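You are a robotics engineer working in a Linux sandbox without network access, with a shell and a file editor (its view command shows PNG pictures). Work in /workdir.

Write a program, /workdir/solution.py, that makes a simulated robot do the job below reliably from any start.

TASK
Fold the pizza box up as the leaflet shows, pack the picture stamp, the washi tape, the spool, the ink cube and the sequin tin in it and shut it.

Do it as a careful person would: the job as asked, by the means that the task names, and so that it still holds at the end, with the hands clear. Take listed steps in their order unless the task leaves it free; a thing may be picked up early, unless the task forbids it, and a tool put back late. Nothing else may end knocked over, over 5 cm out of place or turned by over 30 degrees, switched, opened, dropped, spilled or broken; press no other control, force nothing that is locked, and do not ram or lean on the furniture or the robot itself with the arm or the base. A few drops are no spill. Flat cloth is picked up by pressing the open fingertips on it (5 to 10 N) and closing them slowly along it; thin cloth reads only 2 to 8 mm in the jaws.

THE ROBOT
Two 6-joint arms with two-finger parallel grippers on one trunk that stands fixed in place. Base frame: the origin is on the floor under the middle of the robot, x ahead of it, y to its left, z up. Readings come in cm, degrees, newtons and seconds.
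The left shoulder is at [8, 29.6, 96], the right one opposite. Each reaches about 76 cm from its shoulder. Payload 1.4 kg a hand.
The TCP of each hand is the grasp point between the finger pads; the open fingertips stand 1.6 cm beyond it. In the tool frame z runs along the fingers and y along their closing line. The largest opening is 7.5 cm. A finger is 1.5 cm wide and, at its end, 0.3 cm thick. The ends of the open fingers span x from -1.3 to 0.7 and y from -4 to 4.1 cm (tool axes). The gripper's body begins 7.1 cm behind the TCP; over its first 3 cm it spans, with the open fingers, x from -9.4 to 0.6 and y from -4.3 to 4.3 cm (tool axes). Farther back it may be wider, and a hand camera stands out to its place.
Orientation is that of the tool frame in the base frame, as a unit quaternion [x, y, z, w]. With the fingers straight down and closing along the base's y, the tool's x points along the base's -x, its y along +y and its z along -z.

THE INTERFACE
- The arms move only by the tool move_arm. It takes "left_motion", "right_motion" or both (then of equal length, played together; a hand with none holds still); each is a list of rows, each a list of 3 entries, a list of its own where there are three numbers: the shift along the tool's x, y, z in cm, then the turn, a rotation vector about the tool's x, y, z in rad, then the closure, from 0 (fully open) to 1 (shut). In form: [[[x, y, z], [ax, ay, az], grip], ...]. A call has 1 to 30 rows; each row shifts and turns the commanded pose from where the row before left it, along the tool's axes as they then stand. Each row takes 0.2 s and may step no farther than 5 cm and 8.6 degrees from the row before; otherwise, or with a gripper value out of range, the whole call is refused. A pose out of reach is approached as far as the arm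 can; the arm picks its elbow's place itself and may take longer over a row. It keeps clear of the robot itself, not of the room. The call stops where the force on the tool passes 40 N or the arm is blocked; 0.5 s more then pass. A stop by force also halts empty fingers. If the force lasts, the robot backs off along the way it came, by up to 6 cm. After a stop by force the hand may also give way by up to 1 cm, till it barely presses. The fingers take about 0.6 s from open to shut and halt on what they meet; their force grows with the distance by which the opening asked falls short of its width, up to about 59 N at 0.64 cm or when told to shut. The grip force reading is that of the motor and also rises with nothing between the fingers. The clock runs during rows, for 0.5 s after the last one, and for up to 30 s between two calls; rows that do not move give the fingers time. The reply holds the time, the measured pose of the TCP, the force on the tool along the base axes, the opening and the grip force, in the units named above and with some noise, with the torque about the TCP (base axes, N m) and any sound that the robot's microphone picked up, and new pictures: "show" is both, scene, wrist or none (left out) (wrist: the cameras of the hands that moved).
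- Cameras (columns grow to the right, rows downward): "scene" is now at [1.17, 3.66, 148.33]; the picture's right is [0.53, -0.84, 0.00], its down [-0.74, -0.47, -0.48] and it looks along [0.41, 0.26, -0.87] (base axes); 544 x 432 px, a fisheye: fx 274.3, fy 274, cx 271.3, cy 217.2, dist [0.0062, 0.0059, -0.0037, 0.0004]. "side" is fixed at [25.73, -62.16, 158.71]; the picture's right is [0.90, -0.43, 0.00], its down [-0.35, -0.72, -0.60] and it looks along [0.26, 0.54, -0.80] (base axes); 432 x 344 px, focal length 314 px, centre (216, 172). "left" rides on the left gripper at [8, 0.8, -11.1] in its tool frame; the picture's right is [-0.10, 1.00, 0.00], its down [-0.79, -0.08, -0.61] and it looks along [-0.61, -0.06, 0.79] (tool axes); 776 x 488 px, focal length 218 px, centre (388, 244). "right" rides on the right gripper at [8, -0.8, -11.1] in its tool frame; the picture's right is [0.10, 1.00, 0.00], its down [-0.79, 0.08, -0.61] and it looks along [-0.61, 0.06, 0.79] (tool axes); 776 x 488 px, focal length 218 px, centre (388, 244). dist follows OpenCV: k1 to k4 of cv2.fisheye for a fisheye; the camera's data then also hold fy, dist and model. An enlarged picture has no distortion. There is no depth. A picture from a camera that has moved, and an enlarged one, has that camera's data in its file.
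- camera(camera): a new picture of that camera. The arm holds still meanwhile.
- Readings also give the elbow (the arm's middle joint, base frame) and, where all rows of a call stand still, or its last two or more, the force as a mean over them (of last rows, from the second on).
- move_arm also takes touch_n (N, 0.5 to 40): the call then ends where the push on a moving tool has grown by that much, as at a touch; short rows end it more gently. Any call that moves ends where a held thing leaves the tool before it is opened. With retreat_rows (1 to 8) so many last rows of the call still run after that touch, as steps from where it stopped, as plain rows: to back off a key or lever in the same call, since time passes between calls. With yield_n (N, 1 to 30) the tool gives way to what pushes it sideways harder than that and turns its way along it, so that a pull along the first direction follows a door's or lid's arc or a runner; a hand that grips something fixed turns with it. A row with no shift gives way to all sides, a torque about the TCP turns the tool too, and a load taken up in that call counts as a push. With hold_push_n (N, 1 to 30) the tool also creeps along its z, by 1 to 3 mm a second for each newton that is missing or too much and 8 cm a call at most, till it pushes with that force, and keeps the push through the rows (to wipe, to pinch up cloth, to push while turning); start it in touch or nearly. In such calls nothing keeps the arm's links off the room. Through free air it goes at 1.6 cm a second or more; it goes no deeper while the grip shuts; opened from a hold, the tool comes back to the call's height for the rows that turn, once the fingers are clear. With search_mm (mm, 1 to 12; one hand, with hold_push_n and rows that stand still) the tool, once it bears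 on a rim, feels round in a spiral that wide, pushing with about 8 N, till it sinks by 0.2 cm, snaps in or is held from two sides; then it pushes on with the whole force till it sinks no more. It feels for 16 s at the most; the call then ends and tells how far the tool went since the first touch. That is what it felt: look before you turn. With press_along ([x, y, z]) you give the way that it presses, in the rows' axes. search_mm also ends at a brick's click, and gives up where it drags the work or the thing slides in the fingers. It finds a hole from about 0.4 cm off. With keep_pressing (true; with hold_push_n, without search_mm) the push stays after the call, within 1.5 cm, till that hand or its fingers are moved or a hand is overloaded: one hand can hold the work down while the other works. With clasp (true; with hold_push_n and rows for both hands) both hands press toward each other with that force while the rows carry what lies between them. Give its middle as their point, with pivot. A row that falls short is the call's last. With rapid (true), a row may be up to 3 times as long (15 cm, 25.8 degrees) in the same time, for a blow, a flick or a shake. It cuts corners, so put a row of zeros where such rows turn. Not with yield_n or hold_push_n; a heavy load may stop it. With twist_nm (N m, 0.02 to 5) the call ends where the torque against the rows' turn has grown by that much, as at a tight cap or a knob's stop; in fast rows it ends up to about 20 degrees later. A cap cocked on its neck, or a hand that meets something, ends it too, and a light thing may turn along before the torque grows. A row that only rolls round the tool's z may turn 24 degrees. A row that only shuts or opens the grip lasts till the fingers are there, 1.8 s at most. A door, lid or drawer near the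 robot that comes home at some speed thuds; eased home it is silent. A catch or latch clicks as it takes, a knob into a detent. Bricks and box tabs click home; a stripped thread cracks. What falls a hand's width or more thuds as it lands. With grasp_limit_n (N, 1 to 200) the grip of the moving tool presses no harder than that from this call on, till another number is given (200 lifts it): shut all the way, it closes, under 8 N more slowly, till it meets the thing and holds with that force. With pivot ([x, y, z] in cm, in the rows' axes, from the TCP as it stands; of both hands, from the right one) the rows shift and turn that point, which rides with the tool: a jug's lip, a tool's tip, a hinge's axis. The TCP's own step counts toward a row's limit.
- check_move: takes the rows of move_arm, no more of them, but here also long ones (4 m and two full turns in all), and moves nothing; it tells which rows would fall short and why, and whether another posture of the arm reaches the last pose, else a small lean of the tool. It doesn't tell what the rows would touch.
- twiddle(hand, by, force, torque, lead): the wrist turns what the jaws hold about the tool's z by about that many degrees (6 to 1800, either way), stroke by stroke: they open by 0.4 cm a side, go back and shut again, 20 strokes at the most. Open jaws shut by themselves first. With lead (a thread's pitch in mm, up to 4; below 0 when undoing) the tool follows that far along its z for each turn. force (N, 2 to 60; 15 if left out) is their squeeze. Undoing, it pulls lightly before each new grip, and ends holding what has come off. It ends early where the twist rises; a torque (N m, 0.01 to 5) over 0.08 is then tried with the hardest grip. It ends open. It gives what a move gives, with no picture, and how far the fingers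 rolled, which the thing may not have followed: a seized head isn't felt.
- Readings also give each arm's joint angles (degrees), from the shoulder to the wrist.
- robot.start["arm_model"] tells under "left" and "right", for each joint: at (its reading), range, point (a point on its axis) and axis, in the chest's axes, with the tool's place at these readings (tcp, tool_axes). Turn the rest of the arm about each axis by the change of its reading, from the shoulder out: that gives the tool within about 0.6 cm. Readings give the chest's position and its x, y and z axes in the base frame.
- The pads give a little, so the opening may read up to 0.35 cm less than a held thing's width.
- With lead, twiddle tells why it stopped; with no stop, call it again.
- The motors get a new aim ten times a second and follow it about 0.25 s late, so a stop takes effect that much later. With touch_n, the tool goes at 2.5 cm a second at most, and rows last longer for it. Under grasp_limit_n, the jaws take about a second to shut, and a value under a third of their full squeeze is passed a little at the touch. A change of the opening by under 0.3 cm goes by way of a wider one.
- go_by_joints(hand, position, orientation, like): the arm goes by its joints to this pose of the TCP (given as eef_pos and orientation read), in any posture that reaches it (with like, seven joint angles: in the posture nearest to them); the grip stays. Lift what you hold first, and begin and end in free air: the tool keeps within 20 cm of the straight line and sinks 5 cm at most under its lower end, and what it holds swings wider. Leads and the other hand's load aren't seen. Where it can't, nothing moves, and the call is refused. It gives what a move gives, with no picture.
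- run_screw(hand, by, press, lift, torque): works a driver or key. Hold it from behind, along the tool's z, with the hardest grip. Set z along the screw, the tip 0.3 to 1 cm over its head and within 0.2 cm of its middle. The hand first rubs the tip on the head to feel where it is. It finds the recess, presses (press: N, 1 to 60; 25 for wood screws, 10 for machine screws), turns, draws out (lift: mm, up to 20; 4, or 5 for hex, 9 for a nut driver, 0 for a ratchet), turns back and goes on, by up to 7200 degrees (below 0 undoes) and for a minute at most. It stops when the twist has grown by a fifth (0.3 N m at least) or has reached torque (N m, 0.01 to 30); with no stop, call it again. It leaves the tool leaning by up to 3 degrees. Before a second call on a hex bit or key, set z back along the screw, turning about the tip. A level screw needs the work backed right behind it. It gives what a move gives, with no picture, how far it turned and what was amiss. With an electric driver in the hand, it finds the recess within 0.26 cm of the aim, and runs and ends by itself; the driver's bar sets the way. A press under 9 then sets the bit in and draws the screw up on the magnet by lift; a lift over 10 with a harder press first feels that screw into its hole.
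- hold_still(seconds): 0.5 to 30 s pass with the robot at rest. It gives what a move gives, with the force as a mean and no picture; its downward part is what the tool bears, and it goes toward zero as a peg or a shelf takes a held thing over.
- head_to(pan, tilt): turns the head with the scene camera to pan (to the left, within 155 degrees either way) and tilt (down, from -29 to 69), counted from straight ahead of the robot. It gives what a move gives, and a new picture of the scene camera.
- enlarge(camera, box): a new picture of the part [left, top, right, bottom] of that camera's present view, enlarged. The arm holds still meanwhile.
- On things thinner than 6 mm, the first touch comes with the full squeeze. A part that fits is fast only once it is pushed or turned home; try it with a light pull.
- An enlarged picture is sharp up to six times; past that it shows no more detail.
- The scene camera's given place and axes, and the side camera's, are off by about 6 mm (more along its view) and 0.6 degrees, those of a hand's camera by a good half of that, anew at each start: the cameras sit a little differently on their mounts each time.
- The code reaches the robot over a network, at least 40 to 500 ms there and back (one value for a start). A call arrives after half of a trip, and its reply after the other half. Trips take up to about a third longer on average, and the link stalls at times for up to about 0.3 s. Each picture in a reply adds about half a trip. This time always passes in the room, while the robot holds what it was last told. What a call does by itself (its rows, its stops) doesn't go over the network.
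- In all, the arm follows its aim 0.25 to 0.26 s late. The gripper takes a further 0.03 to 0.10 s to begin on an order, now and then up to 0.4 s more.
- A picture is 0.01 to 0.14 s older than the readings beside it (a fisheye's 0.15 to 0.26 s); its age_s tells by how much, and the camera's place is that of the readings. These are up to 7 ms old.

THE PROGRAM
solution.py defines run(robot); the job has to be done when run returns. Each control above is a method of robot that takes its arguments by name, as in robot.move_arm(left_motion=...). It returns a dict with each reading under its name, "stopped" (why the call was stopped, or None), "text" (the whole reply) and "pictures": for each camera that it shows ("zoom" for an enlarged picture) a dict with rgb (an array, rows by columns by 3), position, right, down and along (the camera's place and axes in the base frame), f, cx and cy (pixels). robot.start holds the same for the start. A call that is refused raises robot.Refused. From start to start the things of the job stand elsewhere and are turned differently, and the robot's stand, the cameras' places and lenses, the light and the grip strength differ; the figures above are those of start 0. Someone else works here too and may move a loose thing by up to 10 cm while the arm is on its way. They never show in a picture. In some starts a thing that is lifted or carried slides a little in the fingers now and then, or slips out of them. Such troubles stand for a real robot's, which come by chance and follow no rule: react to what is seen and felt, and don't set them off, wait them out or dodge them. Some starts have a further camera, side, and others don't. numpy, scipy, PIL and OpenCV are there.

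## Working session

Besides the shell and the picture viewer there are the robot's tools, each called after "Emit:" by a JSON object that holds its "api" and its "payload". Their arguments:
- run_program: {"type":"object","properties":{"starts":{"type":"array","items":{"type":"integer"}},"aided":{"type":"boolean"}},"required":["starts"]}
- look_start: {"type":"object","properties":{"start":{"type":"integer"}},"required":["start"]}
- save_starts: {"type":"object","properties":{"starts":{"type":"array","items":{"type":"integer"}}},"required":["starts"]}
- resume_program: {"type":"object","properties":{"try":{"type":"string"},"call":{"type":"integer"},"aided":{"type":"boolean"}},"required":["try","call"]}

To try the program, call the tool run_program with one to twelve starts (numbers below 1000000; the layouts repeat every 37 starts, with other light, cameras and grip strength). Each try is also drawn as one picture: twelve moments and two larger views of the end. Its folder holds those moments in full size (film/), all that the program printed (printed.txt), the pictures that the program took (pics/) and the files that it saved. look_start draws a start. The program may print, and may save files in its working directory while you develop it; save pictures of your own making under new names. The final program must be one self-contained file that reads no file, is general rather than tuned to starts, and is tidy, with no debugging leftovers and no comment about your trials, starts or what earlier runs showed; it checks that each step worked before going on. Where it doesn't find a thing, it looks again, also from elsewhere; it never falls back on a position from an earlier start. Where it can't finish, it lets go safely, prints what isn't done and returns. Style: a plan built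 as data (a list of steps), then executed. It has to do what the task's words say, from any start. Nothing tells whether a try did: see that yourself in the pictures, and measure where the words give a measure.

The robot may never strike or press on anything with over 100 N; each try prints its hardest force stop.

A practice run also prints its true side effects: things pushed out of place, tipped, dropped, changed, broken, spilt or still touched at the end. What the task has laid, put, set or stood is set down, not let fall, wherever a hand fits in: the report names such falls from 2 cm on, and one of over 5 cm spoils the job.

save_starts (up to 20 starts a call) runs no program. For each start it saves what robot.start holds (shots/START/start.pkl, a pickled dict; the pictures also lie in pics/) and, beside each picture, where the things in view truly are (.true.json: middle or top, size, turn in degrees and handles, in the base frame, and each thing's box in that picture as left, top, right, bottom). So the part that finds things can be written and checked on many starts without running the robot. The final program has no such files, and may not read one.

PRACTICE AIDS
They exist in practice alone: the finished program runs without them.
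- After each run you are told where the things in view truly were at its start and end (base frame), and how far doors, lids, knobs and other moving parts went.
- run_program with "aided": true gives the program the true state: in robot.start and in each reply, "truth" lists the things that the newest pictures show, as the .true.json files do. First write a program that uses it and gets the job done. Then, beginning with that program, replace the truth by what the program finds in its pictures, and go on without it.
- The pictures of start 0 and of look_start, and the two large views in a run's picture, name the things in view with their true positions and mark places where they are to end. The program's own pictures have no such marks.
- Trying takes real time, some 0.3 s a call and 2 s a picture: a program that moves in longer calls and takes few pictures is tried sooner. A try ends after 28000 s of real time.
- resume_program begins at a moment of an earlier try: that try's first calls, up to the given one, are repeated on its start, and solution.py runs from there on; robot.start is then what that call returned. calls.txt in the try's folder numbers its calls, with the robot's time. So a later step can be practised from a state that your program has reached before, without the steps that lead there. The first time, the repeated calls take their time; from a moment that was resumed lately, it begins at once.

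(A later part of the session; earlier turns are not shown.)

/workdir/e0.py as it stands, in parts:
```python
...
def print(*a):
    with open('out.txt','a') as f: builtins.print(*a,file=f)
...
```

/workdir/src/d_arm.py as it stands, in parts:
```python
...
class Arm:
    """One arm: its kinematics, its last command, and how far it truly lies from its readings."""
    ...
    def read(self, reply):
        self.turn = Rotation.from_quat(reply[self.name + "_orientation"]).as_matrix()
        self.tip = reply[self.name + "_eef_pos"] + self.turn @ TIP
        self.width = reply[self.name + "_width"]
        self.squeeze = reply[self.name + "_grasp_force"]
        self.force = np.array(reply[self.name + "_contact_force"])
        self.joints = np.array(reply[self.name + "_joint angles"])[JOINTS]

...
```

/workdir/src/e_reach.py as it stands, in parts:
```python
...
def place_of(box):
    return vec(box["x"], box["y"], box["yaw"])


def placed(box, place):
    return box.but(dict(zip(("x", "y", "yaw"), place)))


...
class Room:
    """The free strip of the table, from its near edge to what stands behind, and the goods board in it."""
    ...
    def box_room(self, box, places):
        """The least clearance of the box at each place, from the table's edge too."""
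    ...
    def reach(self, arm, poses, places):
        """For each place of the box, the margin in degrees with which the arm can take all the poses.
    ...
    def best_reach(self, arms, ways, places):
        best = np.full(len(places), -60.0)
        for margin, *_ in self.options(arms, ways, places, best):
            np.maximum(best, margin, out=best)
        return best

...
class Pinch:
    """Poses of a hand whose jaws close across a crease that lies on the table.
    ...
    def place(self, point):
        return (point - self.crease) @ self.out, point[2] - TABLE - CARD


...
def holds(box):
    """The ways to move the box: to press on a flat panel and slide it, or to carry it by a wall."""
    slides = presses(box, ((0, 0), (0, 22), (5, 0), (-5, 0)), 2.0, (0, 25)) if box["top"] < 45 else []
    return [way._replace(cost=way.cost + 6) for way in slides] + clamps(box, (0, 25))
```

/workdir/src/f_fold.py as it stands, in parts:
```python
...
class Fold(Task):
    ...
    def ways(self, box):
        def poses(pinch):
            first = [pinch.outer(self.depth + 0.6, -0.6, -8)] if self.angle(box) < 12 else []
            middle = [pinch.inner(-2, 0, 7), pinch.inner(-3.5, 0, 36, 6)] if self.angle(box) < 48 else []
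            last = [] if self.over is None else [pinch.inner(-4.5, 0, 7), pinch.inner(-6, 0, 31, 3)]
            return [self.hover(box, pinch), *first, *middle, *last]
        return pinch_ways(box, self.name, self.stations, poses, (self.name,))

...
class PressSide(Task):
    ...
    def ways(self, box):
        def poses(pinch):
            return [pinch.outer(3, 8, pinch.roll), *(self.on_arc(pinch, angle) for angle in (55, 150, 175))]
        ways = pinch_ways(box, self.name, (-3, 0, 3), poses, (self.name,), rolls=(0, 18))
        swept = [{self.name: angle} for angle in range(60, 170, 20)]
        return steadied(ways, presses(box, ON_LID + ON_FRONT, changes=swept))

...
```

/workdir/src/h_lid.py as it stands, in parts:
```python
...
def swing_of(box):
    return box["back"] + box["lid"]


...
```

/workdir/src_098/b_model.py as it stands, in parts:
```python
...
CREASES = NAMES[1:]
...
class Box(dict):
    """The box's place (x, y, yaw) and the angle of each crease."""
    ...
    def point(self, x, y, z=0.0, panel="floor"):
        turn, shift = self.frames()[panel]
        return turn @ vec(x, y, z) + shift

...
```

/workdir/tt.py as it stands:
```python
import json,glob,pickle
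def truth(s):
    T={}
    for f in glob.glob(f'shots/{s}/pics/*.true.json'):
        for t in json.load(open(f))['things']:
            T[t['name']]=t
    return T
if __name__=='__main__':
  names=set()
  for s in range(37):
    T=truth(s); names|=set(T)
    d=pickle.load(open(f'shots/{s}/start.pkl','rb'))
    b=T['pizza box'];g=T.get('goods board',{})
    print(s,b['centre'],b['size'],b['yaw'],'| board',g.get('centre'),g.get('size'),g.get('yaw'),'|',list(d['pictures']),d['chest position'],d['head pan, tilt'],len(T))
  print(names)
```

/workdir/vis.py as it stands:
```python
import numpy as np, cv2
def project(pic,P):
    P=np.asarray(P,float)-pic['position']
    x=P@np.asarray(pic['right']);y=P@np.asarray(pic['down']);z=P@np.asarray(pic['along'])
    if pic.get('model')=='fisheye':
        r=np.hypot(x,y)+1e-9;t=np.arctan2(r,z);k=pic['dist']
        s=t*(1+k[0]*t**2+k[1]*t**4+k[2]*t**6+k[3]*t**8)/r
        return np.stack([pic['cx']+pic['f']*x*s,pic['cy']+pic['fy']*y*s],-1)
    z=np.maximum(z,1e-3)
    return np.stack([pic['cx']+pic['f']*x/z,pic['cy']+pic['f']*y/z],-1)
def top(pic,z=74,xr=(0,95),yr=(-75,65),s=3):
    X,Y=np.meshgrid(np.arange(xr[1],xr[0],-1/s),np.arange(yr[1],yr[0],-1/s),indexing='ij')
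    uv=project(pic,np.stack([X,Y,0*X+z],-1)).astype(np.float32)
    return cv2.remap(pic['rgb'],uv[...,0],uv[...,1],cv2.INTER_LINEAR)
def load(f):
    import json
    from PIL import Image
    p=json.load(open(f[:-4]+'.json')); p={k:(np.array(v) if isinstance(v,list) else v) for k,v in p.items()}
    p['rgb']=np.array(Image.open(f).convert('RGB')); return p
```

```bash
cd /workdir && sed -n '1,/^class Pinch/p' src/e_reach.py; sed -n '/^def presses/,$p' src/e_reach.py; cat sd2.py
```

```text
# What can be reached, and where the box has to stand for it.

HAND_CORNERS = np.array([(x, s * y, -h) for x, y, h in ((0, 0.5, 0), (-9.7, 5, 8.2), (0.6, 6, 7.5), (10, 3, 12),
                                                        (-4.5, 4, 22)) for s in (1, -1)], float)

HAND_BALLS = np.array([(8, 0, -13.5, 3.8), (-4.6, 0, -18, 7.6), (-6, 0, -25, 7), (0, 0, -2.5, 3.8), (-3, 0, -7, 4.6),
                       *((x, y, -10.2, 3.7) for x in (-7, -1.8) for y in (-2, 2))])

# One way to do a task: its settings, its poses for a box at the origin, the ways in which the other hand may
# steady the box meanwhile (None if it need not), and the arms that may take it.
Way = namedtuple("Way", "key poses cost rests arms", defaults=[None, ("left", "right")])


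def hand_gap(poses, other):
    """The least gap between a hand at any of the poses and the other hand."""
    balls = np.array([tip + HAND_BALLS[:, :3] @ turn.T for tip, turn, _ in (other, *poses)])
    radii = HAND_BALLS[:, 3]
    return (np.linalg.norm(balls[1:, :, None] - balls[0], axis=-1) - radii[:, None] - radii).min()


def clashes(points, pose, margin=0.0):
    """How many of the points lie in the hand."""
    tip, turn, width = pose
    x, y, z = ((points - tip) @ turn).T
    y, h = abs(y), -z
    beyond_pad = y - width / 2
    finger = [h, 8.7 - h, x + 0.9 + 0.87 * h, 0.9 - x, beyond_pad, 0.6 + 0.27 * h - beyond_pad]
    palm = [h - 8, 21 - h, x + 10, 1.5 - x, 5.2 - y]
    camera = [h - 11.3, 17 - h, x, 10.7 - x, 3.5 - y]
    return int(np.any([np.min(part, 0) > -margin for part in (finger, palm, camera)], 0).sum())


def raised_edges(box, *but):
    points = box.carry(MARK_AT, MARK_PANEL)
    return points[(points[:, 2] > TABLE + 1) & ~np.isin(MARK_PANEL, [NAMES.index(name) for name in but])]


def place_of(box):
    return vec(box["x"], box["y"], box["yaw"])


def placed(box, place):
    return box.but(dict(zip(("x", "y", "yaw"), place)))


def spread(places, points):
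    """The turn of each place, and the points as they lie for a box at each place."""
    turns = Rotation.from_rotvec(np.radians(places[:, 2:]) * Z).as_matrix()
    return turns, points @ turns.transpose(0, 2, 1) + (places * (1, 1, 0))[:, None]


def carried(places, poses):
    """The tips and turns of the poses for a box at each place."""
    spins, tips = spread(places, np.array([pose[0] for pose in poses]))
    return tips, spins[:, None] @ np.array([pose[1] for pose in poses])


def forearm_gap(places, poses_by_arm):
    """For each place of the box, the least gap between either forearm and the other arm."""
    balls = []
    for arm, poses in poses_by_arm.items():
        tips, turns = carried(places, poses)
        hand = tips[..., None, :] + HAND_BALLS[:3, :3] @ turns.swapaxes(-1, -2)
        balls.append(np.concatenate([arm.forearm(tips, turns), hand], -2))
    radii = np.r_[5, 5, 5, HAND_BALLS[:3, 3]]
    gaps = np.linalg.norm(balls[0][..., None, :] - balls[1][..., None, :, :], axis=-1) - radii[:, None] - radii
    gaps[..., 3:, 3:] = np.inf
    return np.nan_to_num(gaps.min((1, 2, 3)))


class Room:
    """The free strip of the table, from its near edge to what stands behind, and the goods board in it."""

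    def __init__(self, near, far, board):
        self.near, self.far, self.board = near, far, board
        self.goods_height, self.barred, self.slack = 4, set(), 0

    def off_board(self, points):
        x, y, yaw = self.board
        return (abs(((points - (x, y, 0)) @ spin(Z * yaw))[..., :2]) - BOARD / 2).max(-1)

    def bare(self, points):
        """Whether nothing but the table and the box can show at these points."""
        return (points[..., 0] > self.near + 2) & (self.off_board(points) > 2)

    def footing(self, places):
        """How far the box's weight lies from the table's edge at each place, whether the lid is open or shut."""
        return places[:, 0] - 6 * sin(places[:, 2]).clip(0) - self.near

    def box_room(self, box, places):
        """The least clearance of the box at each place, from the table's edge too."""
        corners = np.vstack([np.c_[PANELS[name][3], np.zeros(len(PANELS[name][3]))] @ turn.T + shift
                             for name, (turn, shift) in box.frames().items()])
        _, points = spread(places, np.vstack([corners, box.carry(MARK_AT, MARK_PANEL)[::8]]))
        x, y, height = np.moveaxis(points - TABLE * Z, -1, 0)
        from_goods = np.maximum(self.off_board(points) + 1.3 * (height > 2.5), height - self.goods_height)
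        return np.min([self.footing(places) - 5, self.far - x.max(1), x.min(1) - 15, 68 - abs(y).max(1), from_goods.min(1)], 0)

    def reach(self, arm, poses, places):
        """For each place of the box, the margin in degrees with which the arm can take all the poses.

        A fingertip on the card needs the table under it; one beside the card only has to miss the table's edge.
        """
        tips, turns, widths = (np.array(column) for column in zip(*poses))
        at, turned = carried(places, poses)
        margin = arm.solve(at, turned)[1].min(1)
        good = margin > -self.slack
        if good.any():
            hands = HAND_CORNERS * np.where(HAND_CORNERS[:, 2:] == 0, widths[:, None, None] + 0.5, 1)
            corners = (tips[:, None] + hands @ turns.transpose(0, 2, 1)).reshape(-1, 3)
            height = corners[:, 2] - TABLE
            points = spread(places[good], corners)[1]
            from_goods = np.maximum(self.off_board(points), height - self.goods_height)
            room = np.minimum(self.far + 0.3 * height - points[..., 0], from_goods)
            from_edge = points[..., 0] - self.near
            on_table = np.select([height < 0.1, height < 1], [abs(from_edge + 0.4) - 1.4, from_edge - 1.8], np.inf)
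            margin[good] = np.min([margin[good], 8 * room.min(1), 8 * on_table.min(1)], 0)
        return margin + self.slack

    def viewpoints(self, arm, box, count):
        """Poses over the blank that differ so as to tell most about the offsets of an arm's joints."""
        poses, origin, here = [], placed(box, (0, 0, 0)), place_of(box)[None]
        for x, y, aside, (lean, lean_aside), distance in product(
                (-10, 0, 10), (-11, 4, 20), (-60, 0, 60), ((0, 0), (22, 0), (42, 0), (30, 60), (30, -60)), (8, 15)):
            bearing = arm.bearing(box.point(x, y)) - box["yaw"]
            turn = hand_turn(bearing + aside, lean, bearing + lean_aside)
            pose = origin.point(x, y, 2) - distance * turn[:, 2], turn, WIDEST
            if self.reach(arm, [pose], here)[0] > 4:
                poses.append((*(part[0, 0] for part in carried(here, [pose])), WIDEST))
        gains = np.array([rows @ rows.T for rows in (arm.leverage(*pose[:2]) / SCATTER for pose in poses)])
        chosen = []
        for _ in range(min(count, len(poses))):
            chosen.append(np.linalg.det(np.eye(6) + gains[chosen].sum(0) + gains).argmax())
        return [poses[number] for number in chosen]

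    def options(self, arms, ways, places, to_beat=0.0):
        """Yields each arm, way and rest of the other hand, with its margin at each place, less a share of its cost."""
        known = {}
        for (arm, other), way in product((arms, arms[::-1]), ways):
            if arm.name not in way.arms:
                continue
            margin = self.reach(arm, way.poses, places) - way.cost / 3
            if way.rests is None and (arm, way.key, None) not in self.barred:
                yield margin, arm, way, None
            for rest in way.rests if way.rests and (margin > 0).any() else ():
                if (other, rest.key) not in known:
                    known[other, rest.key] = self.reach(other, rest.poses, places) - rest.cost / 3
                between = heading(way.poses[0][0] - rest.poses[0][0]) + places[:, 2]
                uncrossed = (95 - abs(wrap(between - heading(arm.pivots[0] - other.pivots[0])))) / 3
                both = np.min([margin, known[other, rest.key], uncrossed], 0)
                good = both > np.maximum(0, to_beat)
                if good.any() and (arm, way.key, rest.key) not in self.barred:
                    gap = forearm_gap(places[good], {arm: way.poses, other: rest.poses[1:2]})
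                    both[good] = np.minimum(both[good], 3 * (gap - 2.5))
                    yield both, arm, way, rest

    def best_reach(self, arms, ways, places):
        best = np.full(len(places), -60.0)
        for margin, *_ in self.options(arms, ways, places, best):
            np.maximum(best, margin, out=best)
        return best

    def choose(self, arms, ways, place, resting=None):
        """The arm, way and rest that suit best where the box stands; None if none will do."""
        def effort(arm, way):
            if resting and resting[:2] == (arm, way.key):
                return -3
            spins, tips = spread(place[None], way.poses[0][0][None])
            journey = abs(arm.solve(tips[0, 0], spins[0] @ way.poses[0][1])[0] - arm.joints).sum()
            return 0.7 * way.cost + np.nan_to_num(journey) ** 0.5 / 2

        scored = [(min(margin[0], 9) - effort(arm, way) - (effort(arms[arm is arms[0]], rest) if rest else 0),
                   arm, way, rest) for margin, arm, way, rest in self.options(arms, ways, place[None]) if margin[0] > 0]
        return max(scored, key=lambda option: option[0])[1:] if scored else None

    def drawing(self, arm, box, poses):
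        """The best straight row of places, from where the box stands, at which the arm takes one pose after the other."""
        moves = np.array(list(product(range(-20, 21, 2), range(-24, 25, 2), range(-48, 49, 6))), float)
        rows = place_of(box) + np.linspace(0, 1, len(poses))[:, None, None] * moves
        origin = placed(box, (0, 0, 0))
        margin = np.min([np.minimum(self.reach(arm, [pose], places), 3 * self.box_room(origin, places))
                         for pose, places in zip(poses[2:], rows[2:])], 0)
        return rows[:, np.argmax(np.minimum(margin, 8) - 0.1 * np.linalg.norm(moves * (1, 1, 0.4), axis=1))]

    def better_place(self, arms, box, wanted, needed, later):
        """A place that suits one of the wanted lists of ways, and many others; with the arm and hold to get there."""
        here, origin = place_of(box), placed(box, (0, 0, 0))
        moves = np.array(list(product(range(-22, 23, 2), range(-36, 37, 3), range(-110, 111, 10))), float)
        moves = moves[self.box_room(origin, here + moves) > 0]
        if len(moves) < 200:
            moves = np.vstack([moves + between for between in product((0, 1), (0, 1.5), (0, 5))])
        moves = moves[self.box_room(origin, here + moves) > 1.5]
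        if needed:
            moves = moves[self.best_reach(arms, needed, here + moves) > 4]
        margins = np.array([self.best_reach(arms, ways, here + moves) for ways in wanted])
        suited = margins.max(0) > np.clip(margins.max(initial=0) - 2, 0.5, 3)
        moves, margins = moves[suited], margins[:, suited]
        if not len(moves):
            return None
        worth = margins.max(0).clip(0, 12) + margins.clip(0, 9).sum(0)
        worth += 0.6 * self.footing(here + moves).clip(0, 11) - 0.15 * np.hypot(*moves[:, :2].T) - 0.08 * abs(moves[:, 2])
        served = margins.min(0) > 3
        for ways in later:
            worth += served * 0.6 * self.best_reach(arms, ways, here + moves).clip(0, 9)
        shares = np.linspace(0, 1, 5)
        least = min(0.5, self.box_room(origin, here[None])[0] - 0.5)
        free = np.all([self.box_room(origin, here + share * moves) > least for share in np.linspace(0, 1, 9)], 0)
        order = np.argsort(-worth[free])[:400]
        order = np.union1d(order, np.flatnonzero(moves[free, 2] == 0))
        moves, worth = moves[free][order], worth[free][order]
        options = []
        for way, arm in product(holds(origin) if len(moves) else [], arms):
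            if self.reach(arm, way.poses, here[None])[0] > 2:
                margin = np.min([self.reach(arm, way.poses, here + share * moves) for share in shares], 0)
                able = (margin > 2) & ((way.key[0] != "press") | (moves[:, 2] == 0))
                total = np.where(able, worth + 0.3 * margin.clip(0, 10) - 0.3 * way.cost, -np.inf)
                if able.any():
                    options.append((total.max(), arm, way, here + moves[total.argmax()]))
        return max(options, key=lambda option: option[0])[1:] if options else None


class Pinch:
def presses(box, spots, width=5.0, leans=(0, 22, 36), changes=()):
    """The ways to press a flat panel to the table, clear of the panels through all changes. Poses: over it, on it."""
    edges, ways = np.vstack([raised_edges(box.but(change)) for change in ({}, *changes)]), []
    for (x, y), yaw, lean in product(spots, range(0, 360, 30), leans):
        poses = [(box.point(x, y, z + 0.6 * sin(lean)), hand_turn(yaw, lean, yaw), width) for z in (7, CARD)]
        if not clashes(edges, poses[1], 0.7):
            ways.append(Way(("press", x, y, yaw, lean), poses, 0.1 * lean + 0.2 * abs(x)))
    return ways


def clamps(box, pitches):
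    """The ways to hold the box by an upright wall. Poses: over it, on it."""
    ways = []
    for name in ("right side", "left side", "front"):
        angle, middle = box[name], 0.33 * (name == "front")
        if 70 < angle < 100 and (name != "front" or box["top"] > 85):
            def poses(pinch):
                return [pinch.middle(r * cos(angle) - middle, r * sin(angle), angle - 90, 3.4) for r in (7.5, 3.2)]
            ways += [way._replace(key=(name, *way.key))
                     for way in pinch_ways(box, name, (-3, 0, 3), poses, (name, "top", "inner"), pitches)]
    return ways


def steadied(ways, rests, until=None):
    """The ways, each with those rests of the other hand that keep clear of its poses, up to the given one."""
    return [way._replace(rests=[rest for rest in rests if hand_gap(way.poses[:until], rest.poses[1]) > 1])
            for way in ways]


def holds(box):
    """The ways to move the box: to press on a flat panel and slide it, or to carry it by a wall."""
    slides = presses(box, ((0, 0), (0, 22), (5, 0), (-5, 0)), 2.0, (0, 25)) if box["top"] < 45 else []
    return [way._replace(cost=way.cost + 6) for way in slides] + clamps(box, (0, 25))


import sys
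from sim import *
_r=Job.ready
def ready(job,tasks,later):
    try: return _r(job,tasks,later)
    except Trouble:
        room,arms=job.room,job.body.arms;o=placed(job.box,(0,0,0));here=place_of(job.box);room.slack=0
        print({k:round(v) for k,v in job.box.items() if v})
        moves=np.array(list(product(range(-22,23,2),range(-36,37,1),range(-110,111,5))),float)
        P=here+moves[room.box_room(o,here+moves)>1.5]
        dev.steadied=lambda ways,rests,until=None:[w._replace(rests=rests) for w in ways]
        for w in tasks[0].ways(o):
            m=room.reach(arms[1],w.poses,P);out=[]
            for r in w.rests:
                b=np.minimum(m,room.reach(arms[0],r.poses,P))
                if b.max()>3:
                    g=forearm_gap(P[b>3],{arms[1]:w.poses,arms[0]:r.poses[1:2]})
                    out.append((round(hand_gap(w.poses,r.poses[1]),1),r.key,b.max().round(),P[b.argmax()].round(),g.max().round(1),[round(hand_gap([p],r.poses[1])) for p in w.poses]))
            print(w.key,m.max())
            for x in sorted(out,key=lambda x:-x[0])[:5]: print('  ',*x)
        raise
Job.ready=ready
one(int(sys.argv[1]))
```

```bash
cd /workdir && cat > t27.py <<'E'
from dev import *
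import sys
exec(open('src/x_dbg.py').read())
for R in sorted(glob.glob(f'runs/{sys.argv[1]}*')):
    D=pickle.load(open(f'{R}/data.pkl','rb'));o=[]
    for d in D:
        if abs(d['expected']['flap']-98)<.01 and d['expected']['lid']==72:
            b=Box(d['box']);p=Pinch(b,'front',0,1,0,0);x,z=p.place(b.point(0,34.25,0,'flap'));tx,tz=p.place(d['tip']+d['error'][:3])
            o.append(f"[{x:.1f},{z:.1f} tip {tx:.1f},{tz:.1f} s{swing_of(b):.0f} f{b['flap']:.0f}]")
    if o: print(R[5:],*o)
E
python3 t27.py 09; python3 - <<'E'
from dev import *
b=Box(dict(x=0,y=0,yaw=0,**{k:90 for k in CREASES}));p=Pinch(b,'front',0,1,0,0)
print([p.place(b.point(0,-14.44,z,'inner')) for z in(0,.3)],[p.place(b.point(0,34.25,z,'flap')) for z in(0,.3)])
E
```

```text
090_start8 [-0.4,6.2 tip -1.1,8.3 s162 f88] [-1.1,6.1 tip -1.3,7.8 s161 f97]
091_start1 [-0.2,6.2 tip -0.9,8.6 s162 f82] [-1.1,5.6 tip -1.2,8.1 s163 f96] [-1.5,5.5 tip -1.4,8.1 s163 f102]
091_start11 [-1.2,6.2 tip -1.4,8.3 s161 f96]
091_start3 [-0.2,6.7 tip -1.0,8.4 s161 f84] [-1.5,6.0 tip -1.5,7.6 s162 f100]
091_start4 [-0.7,6.4 tip -1.1,7.8 s161 f91] [-1.2,5.7 tip -1.3,7.3 s163 f95]
091_start7 [-0.1,6.8 tip -1.0,8.6 s160 f80] [-1.3,6.1 tip -1.3,7.5 s161 f97]
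093_start0 [-0.6,6.7 tip -1.1,8.3 s160 f89] [-1.6,6.5 tip -1.4,7.4 s160 f100]
093_start12 [-0.6,6.8 tip -1.1,8.2 s160 f90] [-1.6,6.6 tip -1.6,7.2 s159 f104]
093_start2 [-0.0,6.8 tip -0.9,8.4 s160 f83] [-0.1,5.9 tip -1.1,7.4 s163 f85] [-1.4,5.5 tip -1.5,7.3 s163 f102]
[(np.float64(-0.7999999999999998), np.float64(4.989999999999996)), (np.float64(-0.5), np.float64(4.989999999999996))] [(np.float64(-0.8899999999999961), np.float64(0.7900000000000074)), (np.float64(-1.189999999999996), np.float64(0.7900000000000074))]Traceback (most recent call last):
  File "/workdir/t27.py", line 5, in <module>
    D=pickle.load(open(f'{R}/data.pkl','rb'));o=[]
                  ~~~~^^^^^^^^^^^^^^^^^^^^^^
FileNotFoundError: [Errno 2] No such file or directory: 'runs/093_start34/data.pkl'
```

```bash
cd /workdir && python3 t27.py '09[68]'; cat sim.py | head -70; cat sd.py
```

```text
096_start13 [-0.5,6.3 tip -1.1,8.5 s161 f88] [-1.6,6.4 tip -1.5,7.9 s160 f100]
096_start19 [-1.1,6.5 tip -1.5,8.7 s160 f95]
096_start20 [0.0,6.4 tip -0.9,8.4 s162 f77] [-0.4,5.7 tip -1.1,7.8 s164 f86] [-0.4,5.7 tip -1.8,7.7 s163 f87] [-0.4,5.8 tip -2.2,7.8 s163 f87] [-2.0,5.5 tip -2.3,7.8 s163 f108]
096_start6 [-0.3,6.8 tip -0.9,8.3 s160 f86] [-0.9,5.8 tip -1.1,7.3 s163 f96] [-1.5,6.1 tip -1.5,7.3 s161 f103]
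098_start14 [-1.7,7.6 tip -1.7,8.5 s155 f107]
098_start15 [-1.1,6.3 tip -1.4,8.2 s161 f97] [-1.4,6.9 tip -1.6,7.7 s158 f103]
098_start18 [-1.1,6.7 tip -1.3,8.4 s159 f97] [-1.3,6.4 tip -1.3,7.7 s160 f97]
098_start19 [0.4,6.3 tip -0.6,8.4 s163 f76] [-0.4,5.6 tip -0.9,8.0 s164 f87] [-1.1,5.4 tip -1.3,8.1 s164 f97] [-1.1,5.5 tip -1.4,8.4 s163 f97] [-1.0,5.6 tip -1.5,9.0 s163 f95]
098_start23 [-1.6,7.0 tip -1.6,8.5 s158 f100]
098_start34 [-1.4,7.6 tip -1.4,8.3 s156 f105] [-4.5,13.0 tip -2.4,11.4 s135 f103]
098_start5 [-0.3,6.4 tip -1.0,8.6 s161 f85] [-1.3,6.1 tip -1.4,8.1 s161 f99]
098_start9 [-0.6,7.2 tip -1.3,8.8 s158 f89] [-1.7,6.9 tip -1.7,7.3 s158 f105] [-1.0,6.8 tip -1.3,8.7 s159 f100] [-1.5,6.7 tip -1.4,7.4 s159 f104]
from dev import *
import dev,sys
from multiprocessing import Pool
cv2.setNumThreads(1)
G=vars(dev)
exec(open('src/x_dbg.py').read(),G);exec(open('e0.py').read(),G)
exec('def tboard'+open('e0_old.py').read().split('def tboard')[1].split('def calib')[0])
NEAR=[33,33,28,18,28,38,23,33,23,33,33,18,28,28,23,28,33,33,28,28,18,23,28,33,23,33,28,23,18,28,23,23,23,23,18,18,28]
SV=pickle.load(open('runs/033_start14/survey.pkl','rb'))
class Fake:
    class Refused(Exception): pass
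    def __init__(s,n):
        s.start=pickle.load(open(f'shots/{n}/start.pkl','rb'));s.start['truth']=list(truth(n).values())
        s.arms={a:Arm(a,s.start) for a in('left','right')};s.r=dict(s.start,stopped=None,text='');s.clock=0;s.bad=0;s.held=0
    def move_arm(s,**k):
        json.dumps(k);r=s.r=dict(s.r)
        for n,a in s.arms.items():
            rows=k.get(n+'_motion')
            if not rows: continue
            p=np.array(r[n+'_eef_pos']);R=Rotation.from_quat(r[n+'_orientation']).as_matrix();worst=99
            for sh,tu,g in rows:
                assert np.linalg.norm(sh)<=5.0 and np.degrees(np.linalg.norm(tu))<=8.6,(sh,tu)
                p=p+R@sh;R=R@spin(np.degrees(tu));j,m=a.solve(p+R@TIP,R)
                if m<worst: worst=m;w=(p.round(0),j.round(0))
            if worst<-14 and V: print('   margin',n,worst.round(0),*w)
            s.bad+=worst<-14
            r[n+'_eef_pos']=p;r[n+'_orientation']=Rotation.from_matrix(R).as_quat();r[n+'_width']=max(7.5*(1-g),s.held,6.9*(k.get('grasp_limit_n')==18))
            if m>-50: r[n+'_joint angles']=np.insert(j,2,0)
        s.clock+=.2*len(rows or [0]*len(k.get('left_motion',[])))+.8
        return r
    def hold_still(s,seconds): return s.r
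    def camera(s,camera): return dict(s.r,pictures={camera:s.start['pictures'][camera]})
    def head_to(s,**k): json.dumps(k);return dict(s.r,pictures={'scene':SV['scene']})
    def enlarge(s,**k): json.dumps(k);return dict(s.r,pictures={'zoom':SV['zoom']})
SMOKE=sys.argv[1:]==['smoke']
def look(job,arm,views=0): job.robot.r.clock+=.5;job.spans={};return True
_look=Job.look;Job.look=look
_seat=RollIn.seat
def seat(s,body,*a): body.clicks=2;_seat(s,body,*a)
RollIn.seat=seat
_at=Pack.attempt
def at(s,job,arm,key):
    if V: print(s.name,arm.name,key)
    job.robot.r.held=s.width(key[0]);_at(s,job,arm,key);job.robot.r.held=0
Pack.attempt=at
V=len(sys.argv)==2;G['print']=print
Body.note=G['_note']
def one(n):
    out=[];t=time.time();T=truth(n)
    if not V: G['print']=lambda *a:out.append(' '.join(map(str,a)))
    def survey(job):
        job.box=truebox(n);job.room=Room(NEAR[n]+.5,NEAR[n]+35.5,tboard(T))
        for a in job.body.arms: a.mount=np.zeros(3)
    def spot(s,*a):
        b=s.job.room.board;q,dy={'picture stamp':((-3.4,0),6),'washi tape':((-3.7,9.2),0),'spool':((3.8,4.5),0),'ink cube':((3.9,-5),-9),'sequin tin':((-3.4,-9.3),0)}[s.name]
        return s.job.goods.setdefault(s.name,(spin(Z*b[2])@vec(*q,0)+vec(*b[:2],BOARD_TOP),b[2]+dy))
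    Job.survey=survey;Pack.spot=spot
    f=Fake(n);G['_run'](G['Counted'](f))
    print(n,f'cpu {time.time()-t:.0f} clock {f.clock:.0f} bad {f.bad}',''.join('|' if o[:4]=='done' else o[6]+('p' if 'press' in o else 'c') if o[:5]=='shift' else '' if o[:4]=='room' else ' '+o[11:50] for o in out),flush=True)
if SMOKE:
    G['find_mount']=lambda *a:np.zeros(3)
    job=Job(G['Counted'](Fake(14)));job.survey()
    for g in GOODS: Pack(g).prepare(job)
    job.body.right.read(job.robot.start);_look(job,job.body.right);_look(job,job.body.right)
elif __name__=='__main__': Pool(2).map(one,list(map(int,sys.argv[1:])) or range(37),1)
# debug planner failure: python3 sd.py LAYOUT
import sys
from sim import *
_r=Job.ready
def ready(job,tasks,later):
    try: return _r(job,tasks,later)
    except Trouble:
        room,arms=job.room,job.body.arms;o=placed(job.box,(0,0,0));here=place_of(job.box)
        for room.slack in (0,8):
            moves=np.array(list(product(range(-22,23,2),range(-36,37,3),range(-110,111,10))),float)
            P=here+moves[room.box_room(o,here+moves)>1.5];W=tasks[0].ways(o);m=room.best_reach(arms,W,P)
            print('here',here.round(),room.box_room(o,here[None]),'board',room.board,len(P),'ways',[(w.key,w.rests and len(w.rests)) for w in W][:6])
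            print(' best',[(P[i].round().tolist(),m[i].round(1)) for i in np.argsort(-m)[:5]],(m>3).sum())
            m=room.best_reach(arms,[w._replace(rests=None) for w in W],P);print(' alone',[(P[i].round().tolist(),m[i].round(1)) for i in np.argsort(-m)[:3]],(m>3).sum())
            print(' holds',[(a.name,w.key) for w,a in product(holds(o),arms) if room.reach(a,w.poses,here[None])[0]>2][:8])
        raise
Job.ready=ready
one(int(sys.argv[1]))
```

```bash
cd /workdir && cat > sd3.py <<'E'
# planner failure from a run: RUN TASKEXPR
from dev import *
import sys
run=sys.argv[1];d=pickle.load(open(f'runs/{run}/data.pkl','rb'))[-1]
st=pickle.load(open(f'shots/{int(run.split("start")[1])%37}/start.pkl','rb'));arms=[Arm(n,st) for n in('left','right')]
room=Room(0,0,0);vars(room).update(d['room']);box=Box(d['box']);task=eval(sys.argv[2])
print({k:round(v) for k,v in box.items()},room.near,room.far,room.goods_height)
o=placed(box,(0,0,0));here=place_of(box)
for room.slack in (0,8):
    moves=np.array(list(product(range(-22,23,2),range(-36,37,3),range(-110,111,10))),float)
    P=here+moves[room.box_room(o,here+moves)>1.5];W=task.ways(o);m=room.best_reach(arms,W,P)
    print('here',here.round(),room.box_room(o,here[None]),'board',room.board,len(P),'ways',[(w.key,w.rests and len(w.rests)) for w in W][:6])
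    print(' best',[(P[i].round().tolist(),m[i].round(1)) for i in np.argsort(-m)[:5]],(m>3).sum())
    m=room.best_reach(arms,[w._replace(rests=None) for w in W],P);print(' alone',[(P[i].round().tolist(),m[i].round(1)) for i in np.argsort(-m)[:3]],(m>3).sum())
    print(' holds',[(a.name,w.key) for w,a in product(holds(o),arms) if room.reach(a,w.poses,here[None])[0]>2][:8])
E
python3 sd3.py 098_start35 'ShutLid()'
```

```text
{'x': 34, 'y': -18, 'yaw': 189, 'front': 89, 'top': 85, 'inner': 94, 'back': 15, 'lid': 0, 'flap': 66, 'right side': 89, 'right front ear': 82, 'right back ear': 92, 'right wing': 90, 'left side': 92, 'left front ear': 92, 'left back ear': 91, 'left wing': 90} 18.5 53.5 1.3
here [ 34. -18. 189.] [3.65] board [43.5  4.  96. ] 216 ways [((0, 1, 0, 0), []), ((0, 1, 15, 0), []), ((0, 1, 28, 0), []), ((0, -1, 0, 0), []), ((0, -1, 15, 0), []), ((0, -1, 28, 0), [])]
 best [([26.0, -36.0, 179.0], np.float64(-60.0)), ([26.0, -33.0, 179.0], np.float64(-60.0)), ([26.0, -30.0, 179.0], np.float64(-60.0)), ([26.0, -27.0, 179.0], np.float64(-60.0)), ([26.0, -24.0, 179.0], np.float64(-60.0))] 0
 alone [([42.0, -18.0, 169.0], np.float64(16.9)), ([40.0, -18.0, 169.0], np.float64(14.1)), ([42.0, -21.0, 179.0], np.float64(13.4))] 25
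 holds [('right', ('right side', -3, 1, 0, 0)), ('left', ('right side', -3, 1, 25, 0)), ('right', ('right side', -3, -1, 0, 0)), ('left', ('right side', 0, 1, 25, 0)), ('right', ('right side', 0, -1, 0, 0)), ('left', ('right side', 3, 1, 25, 0)), ('right', ('right side', 3, 1, 25, 0)), ('right', ('right side', 3, -1, 0, 0))]
here [ 34. -18. 189.] [3.65] board [43.5  4.  96. ] 216 ways [((0, 1, 0, 0), []), ((0, 1, 15, 0), []), ((0, 1, 28, 0), []), ((0, -1, 0, 0), []), ((0, -1, 15, 0), []), ((0, -1, 28, 0), [])]
 best [([26.0, -36.0, 179.0], np.float64(-60.0)), ([26.0, -33.0, 179.0], np.float64(-60.0)), ([26.0, -30.0, 179.0], np.float64(-60.0)), ([26.0, -27.0, 179.0], np.float64(-60.0)), ([26.0, -24.0, 179.0], np.float64(-60.0))] 0
 alone [([42.0, -18.0, 169.0], np.float64(24.9)), ([40.0, -18.0, 169.0], np.float64(22.1)), ([42.0, -21.0, 179.0], np.float64(21.4))] 48
 holds [('right', ('right side', -3, 1, 0, 0)), ('left', ('right side', -3, 1, 25, 0)), ('right', ('right side', -3, -1, 0, 0)), ('right', ('right side', -3, -1, 25, 0)), ('right', ('right side', 0, 1, 0, 0)), ('left', ('right side', 0, 1, 25, 0)), ('right', ('right side', 0, 1, 25, 0)), ('right', ('right side', 0, -1, 0, 0))]
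```

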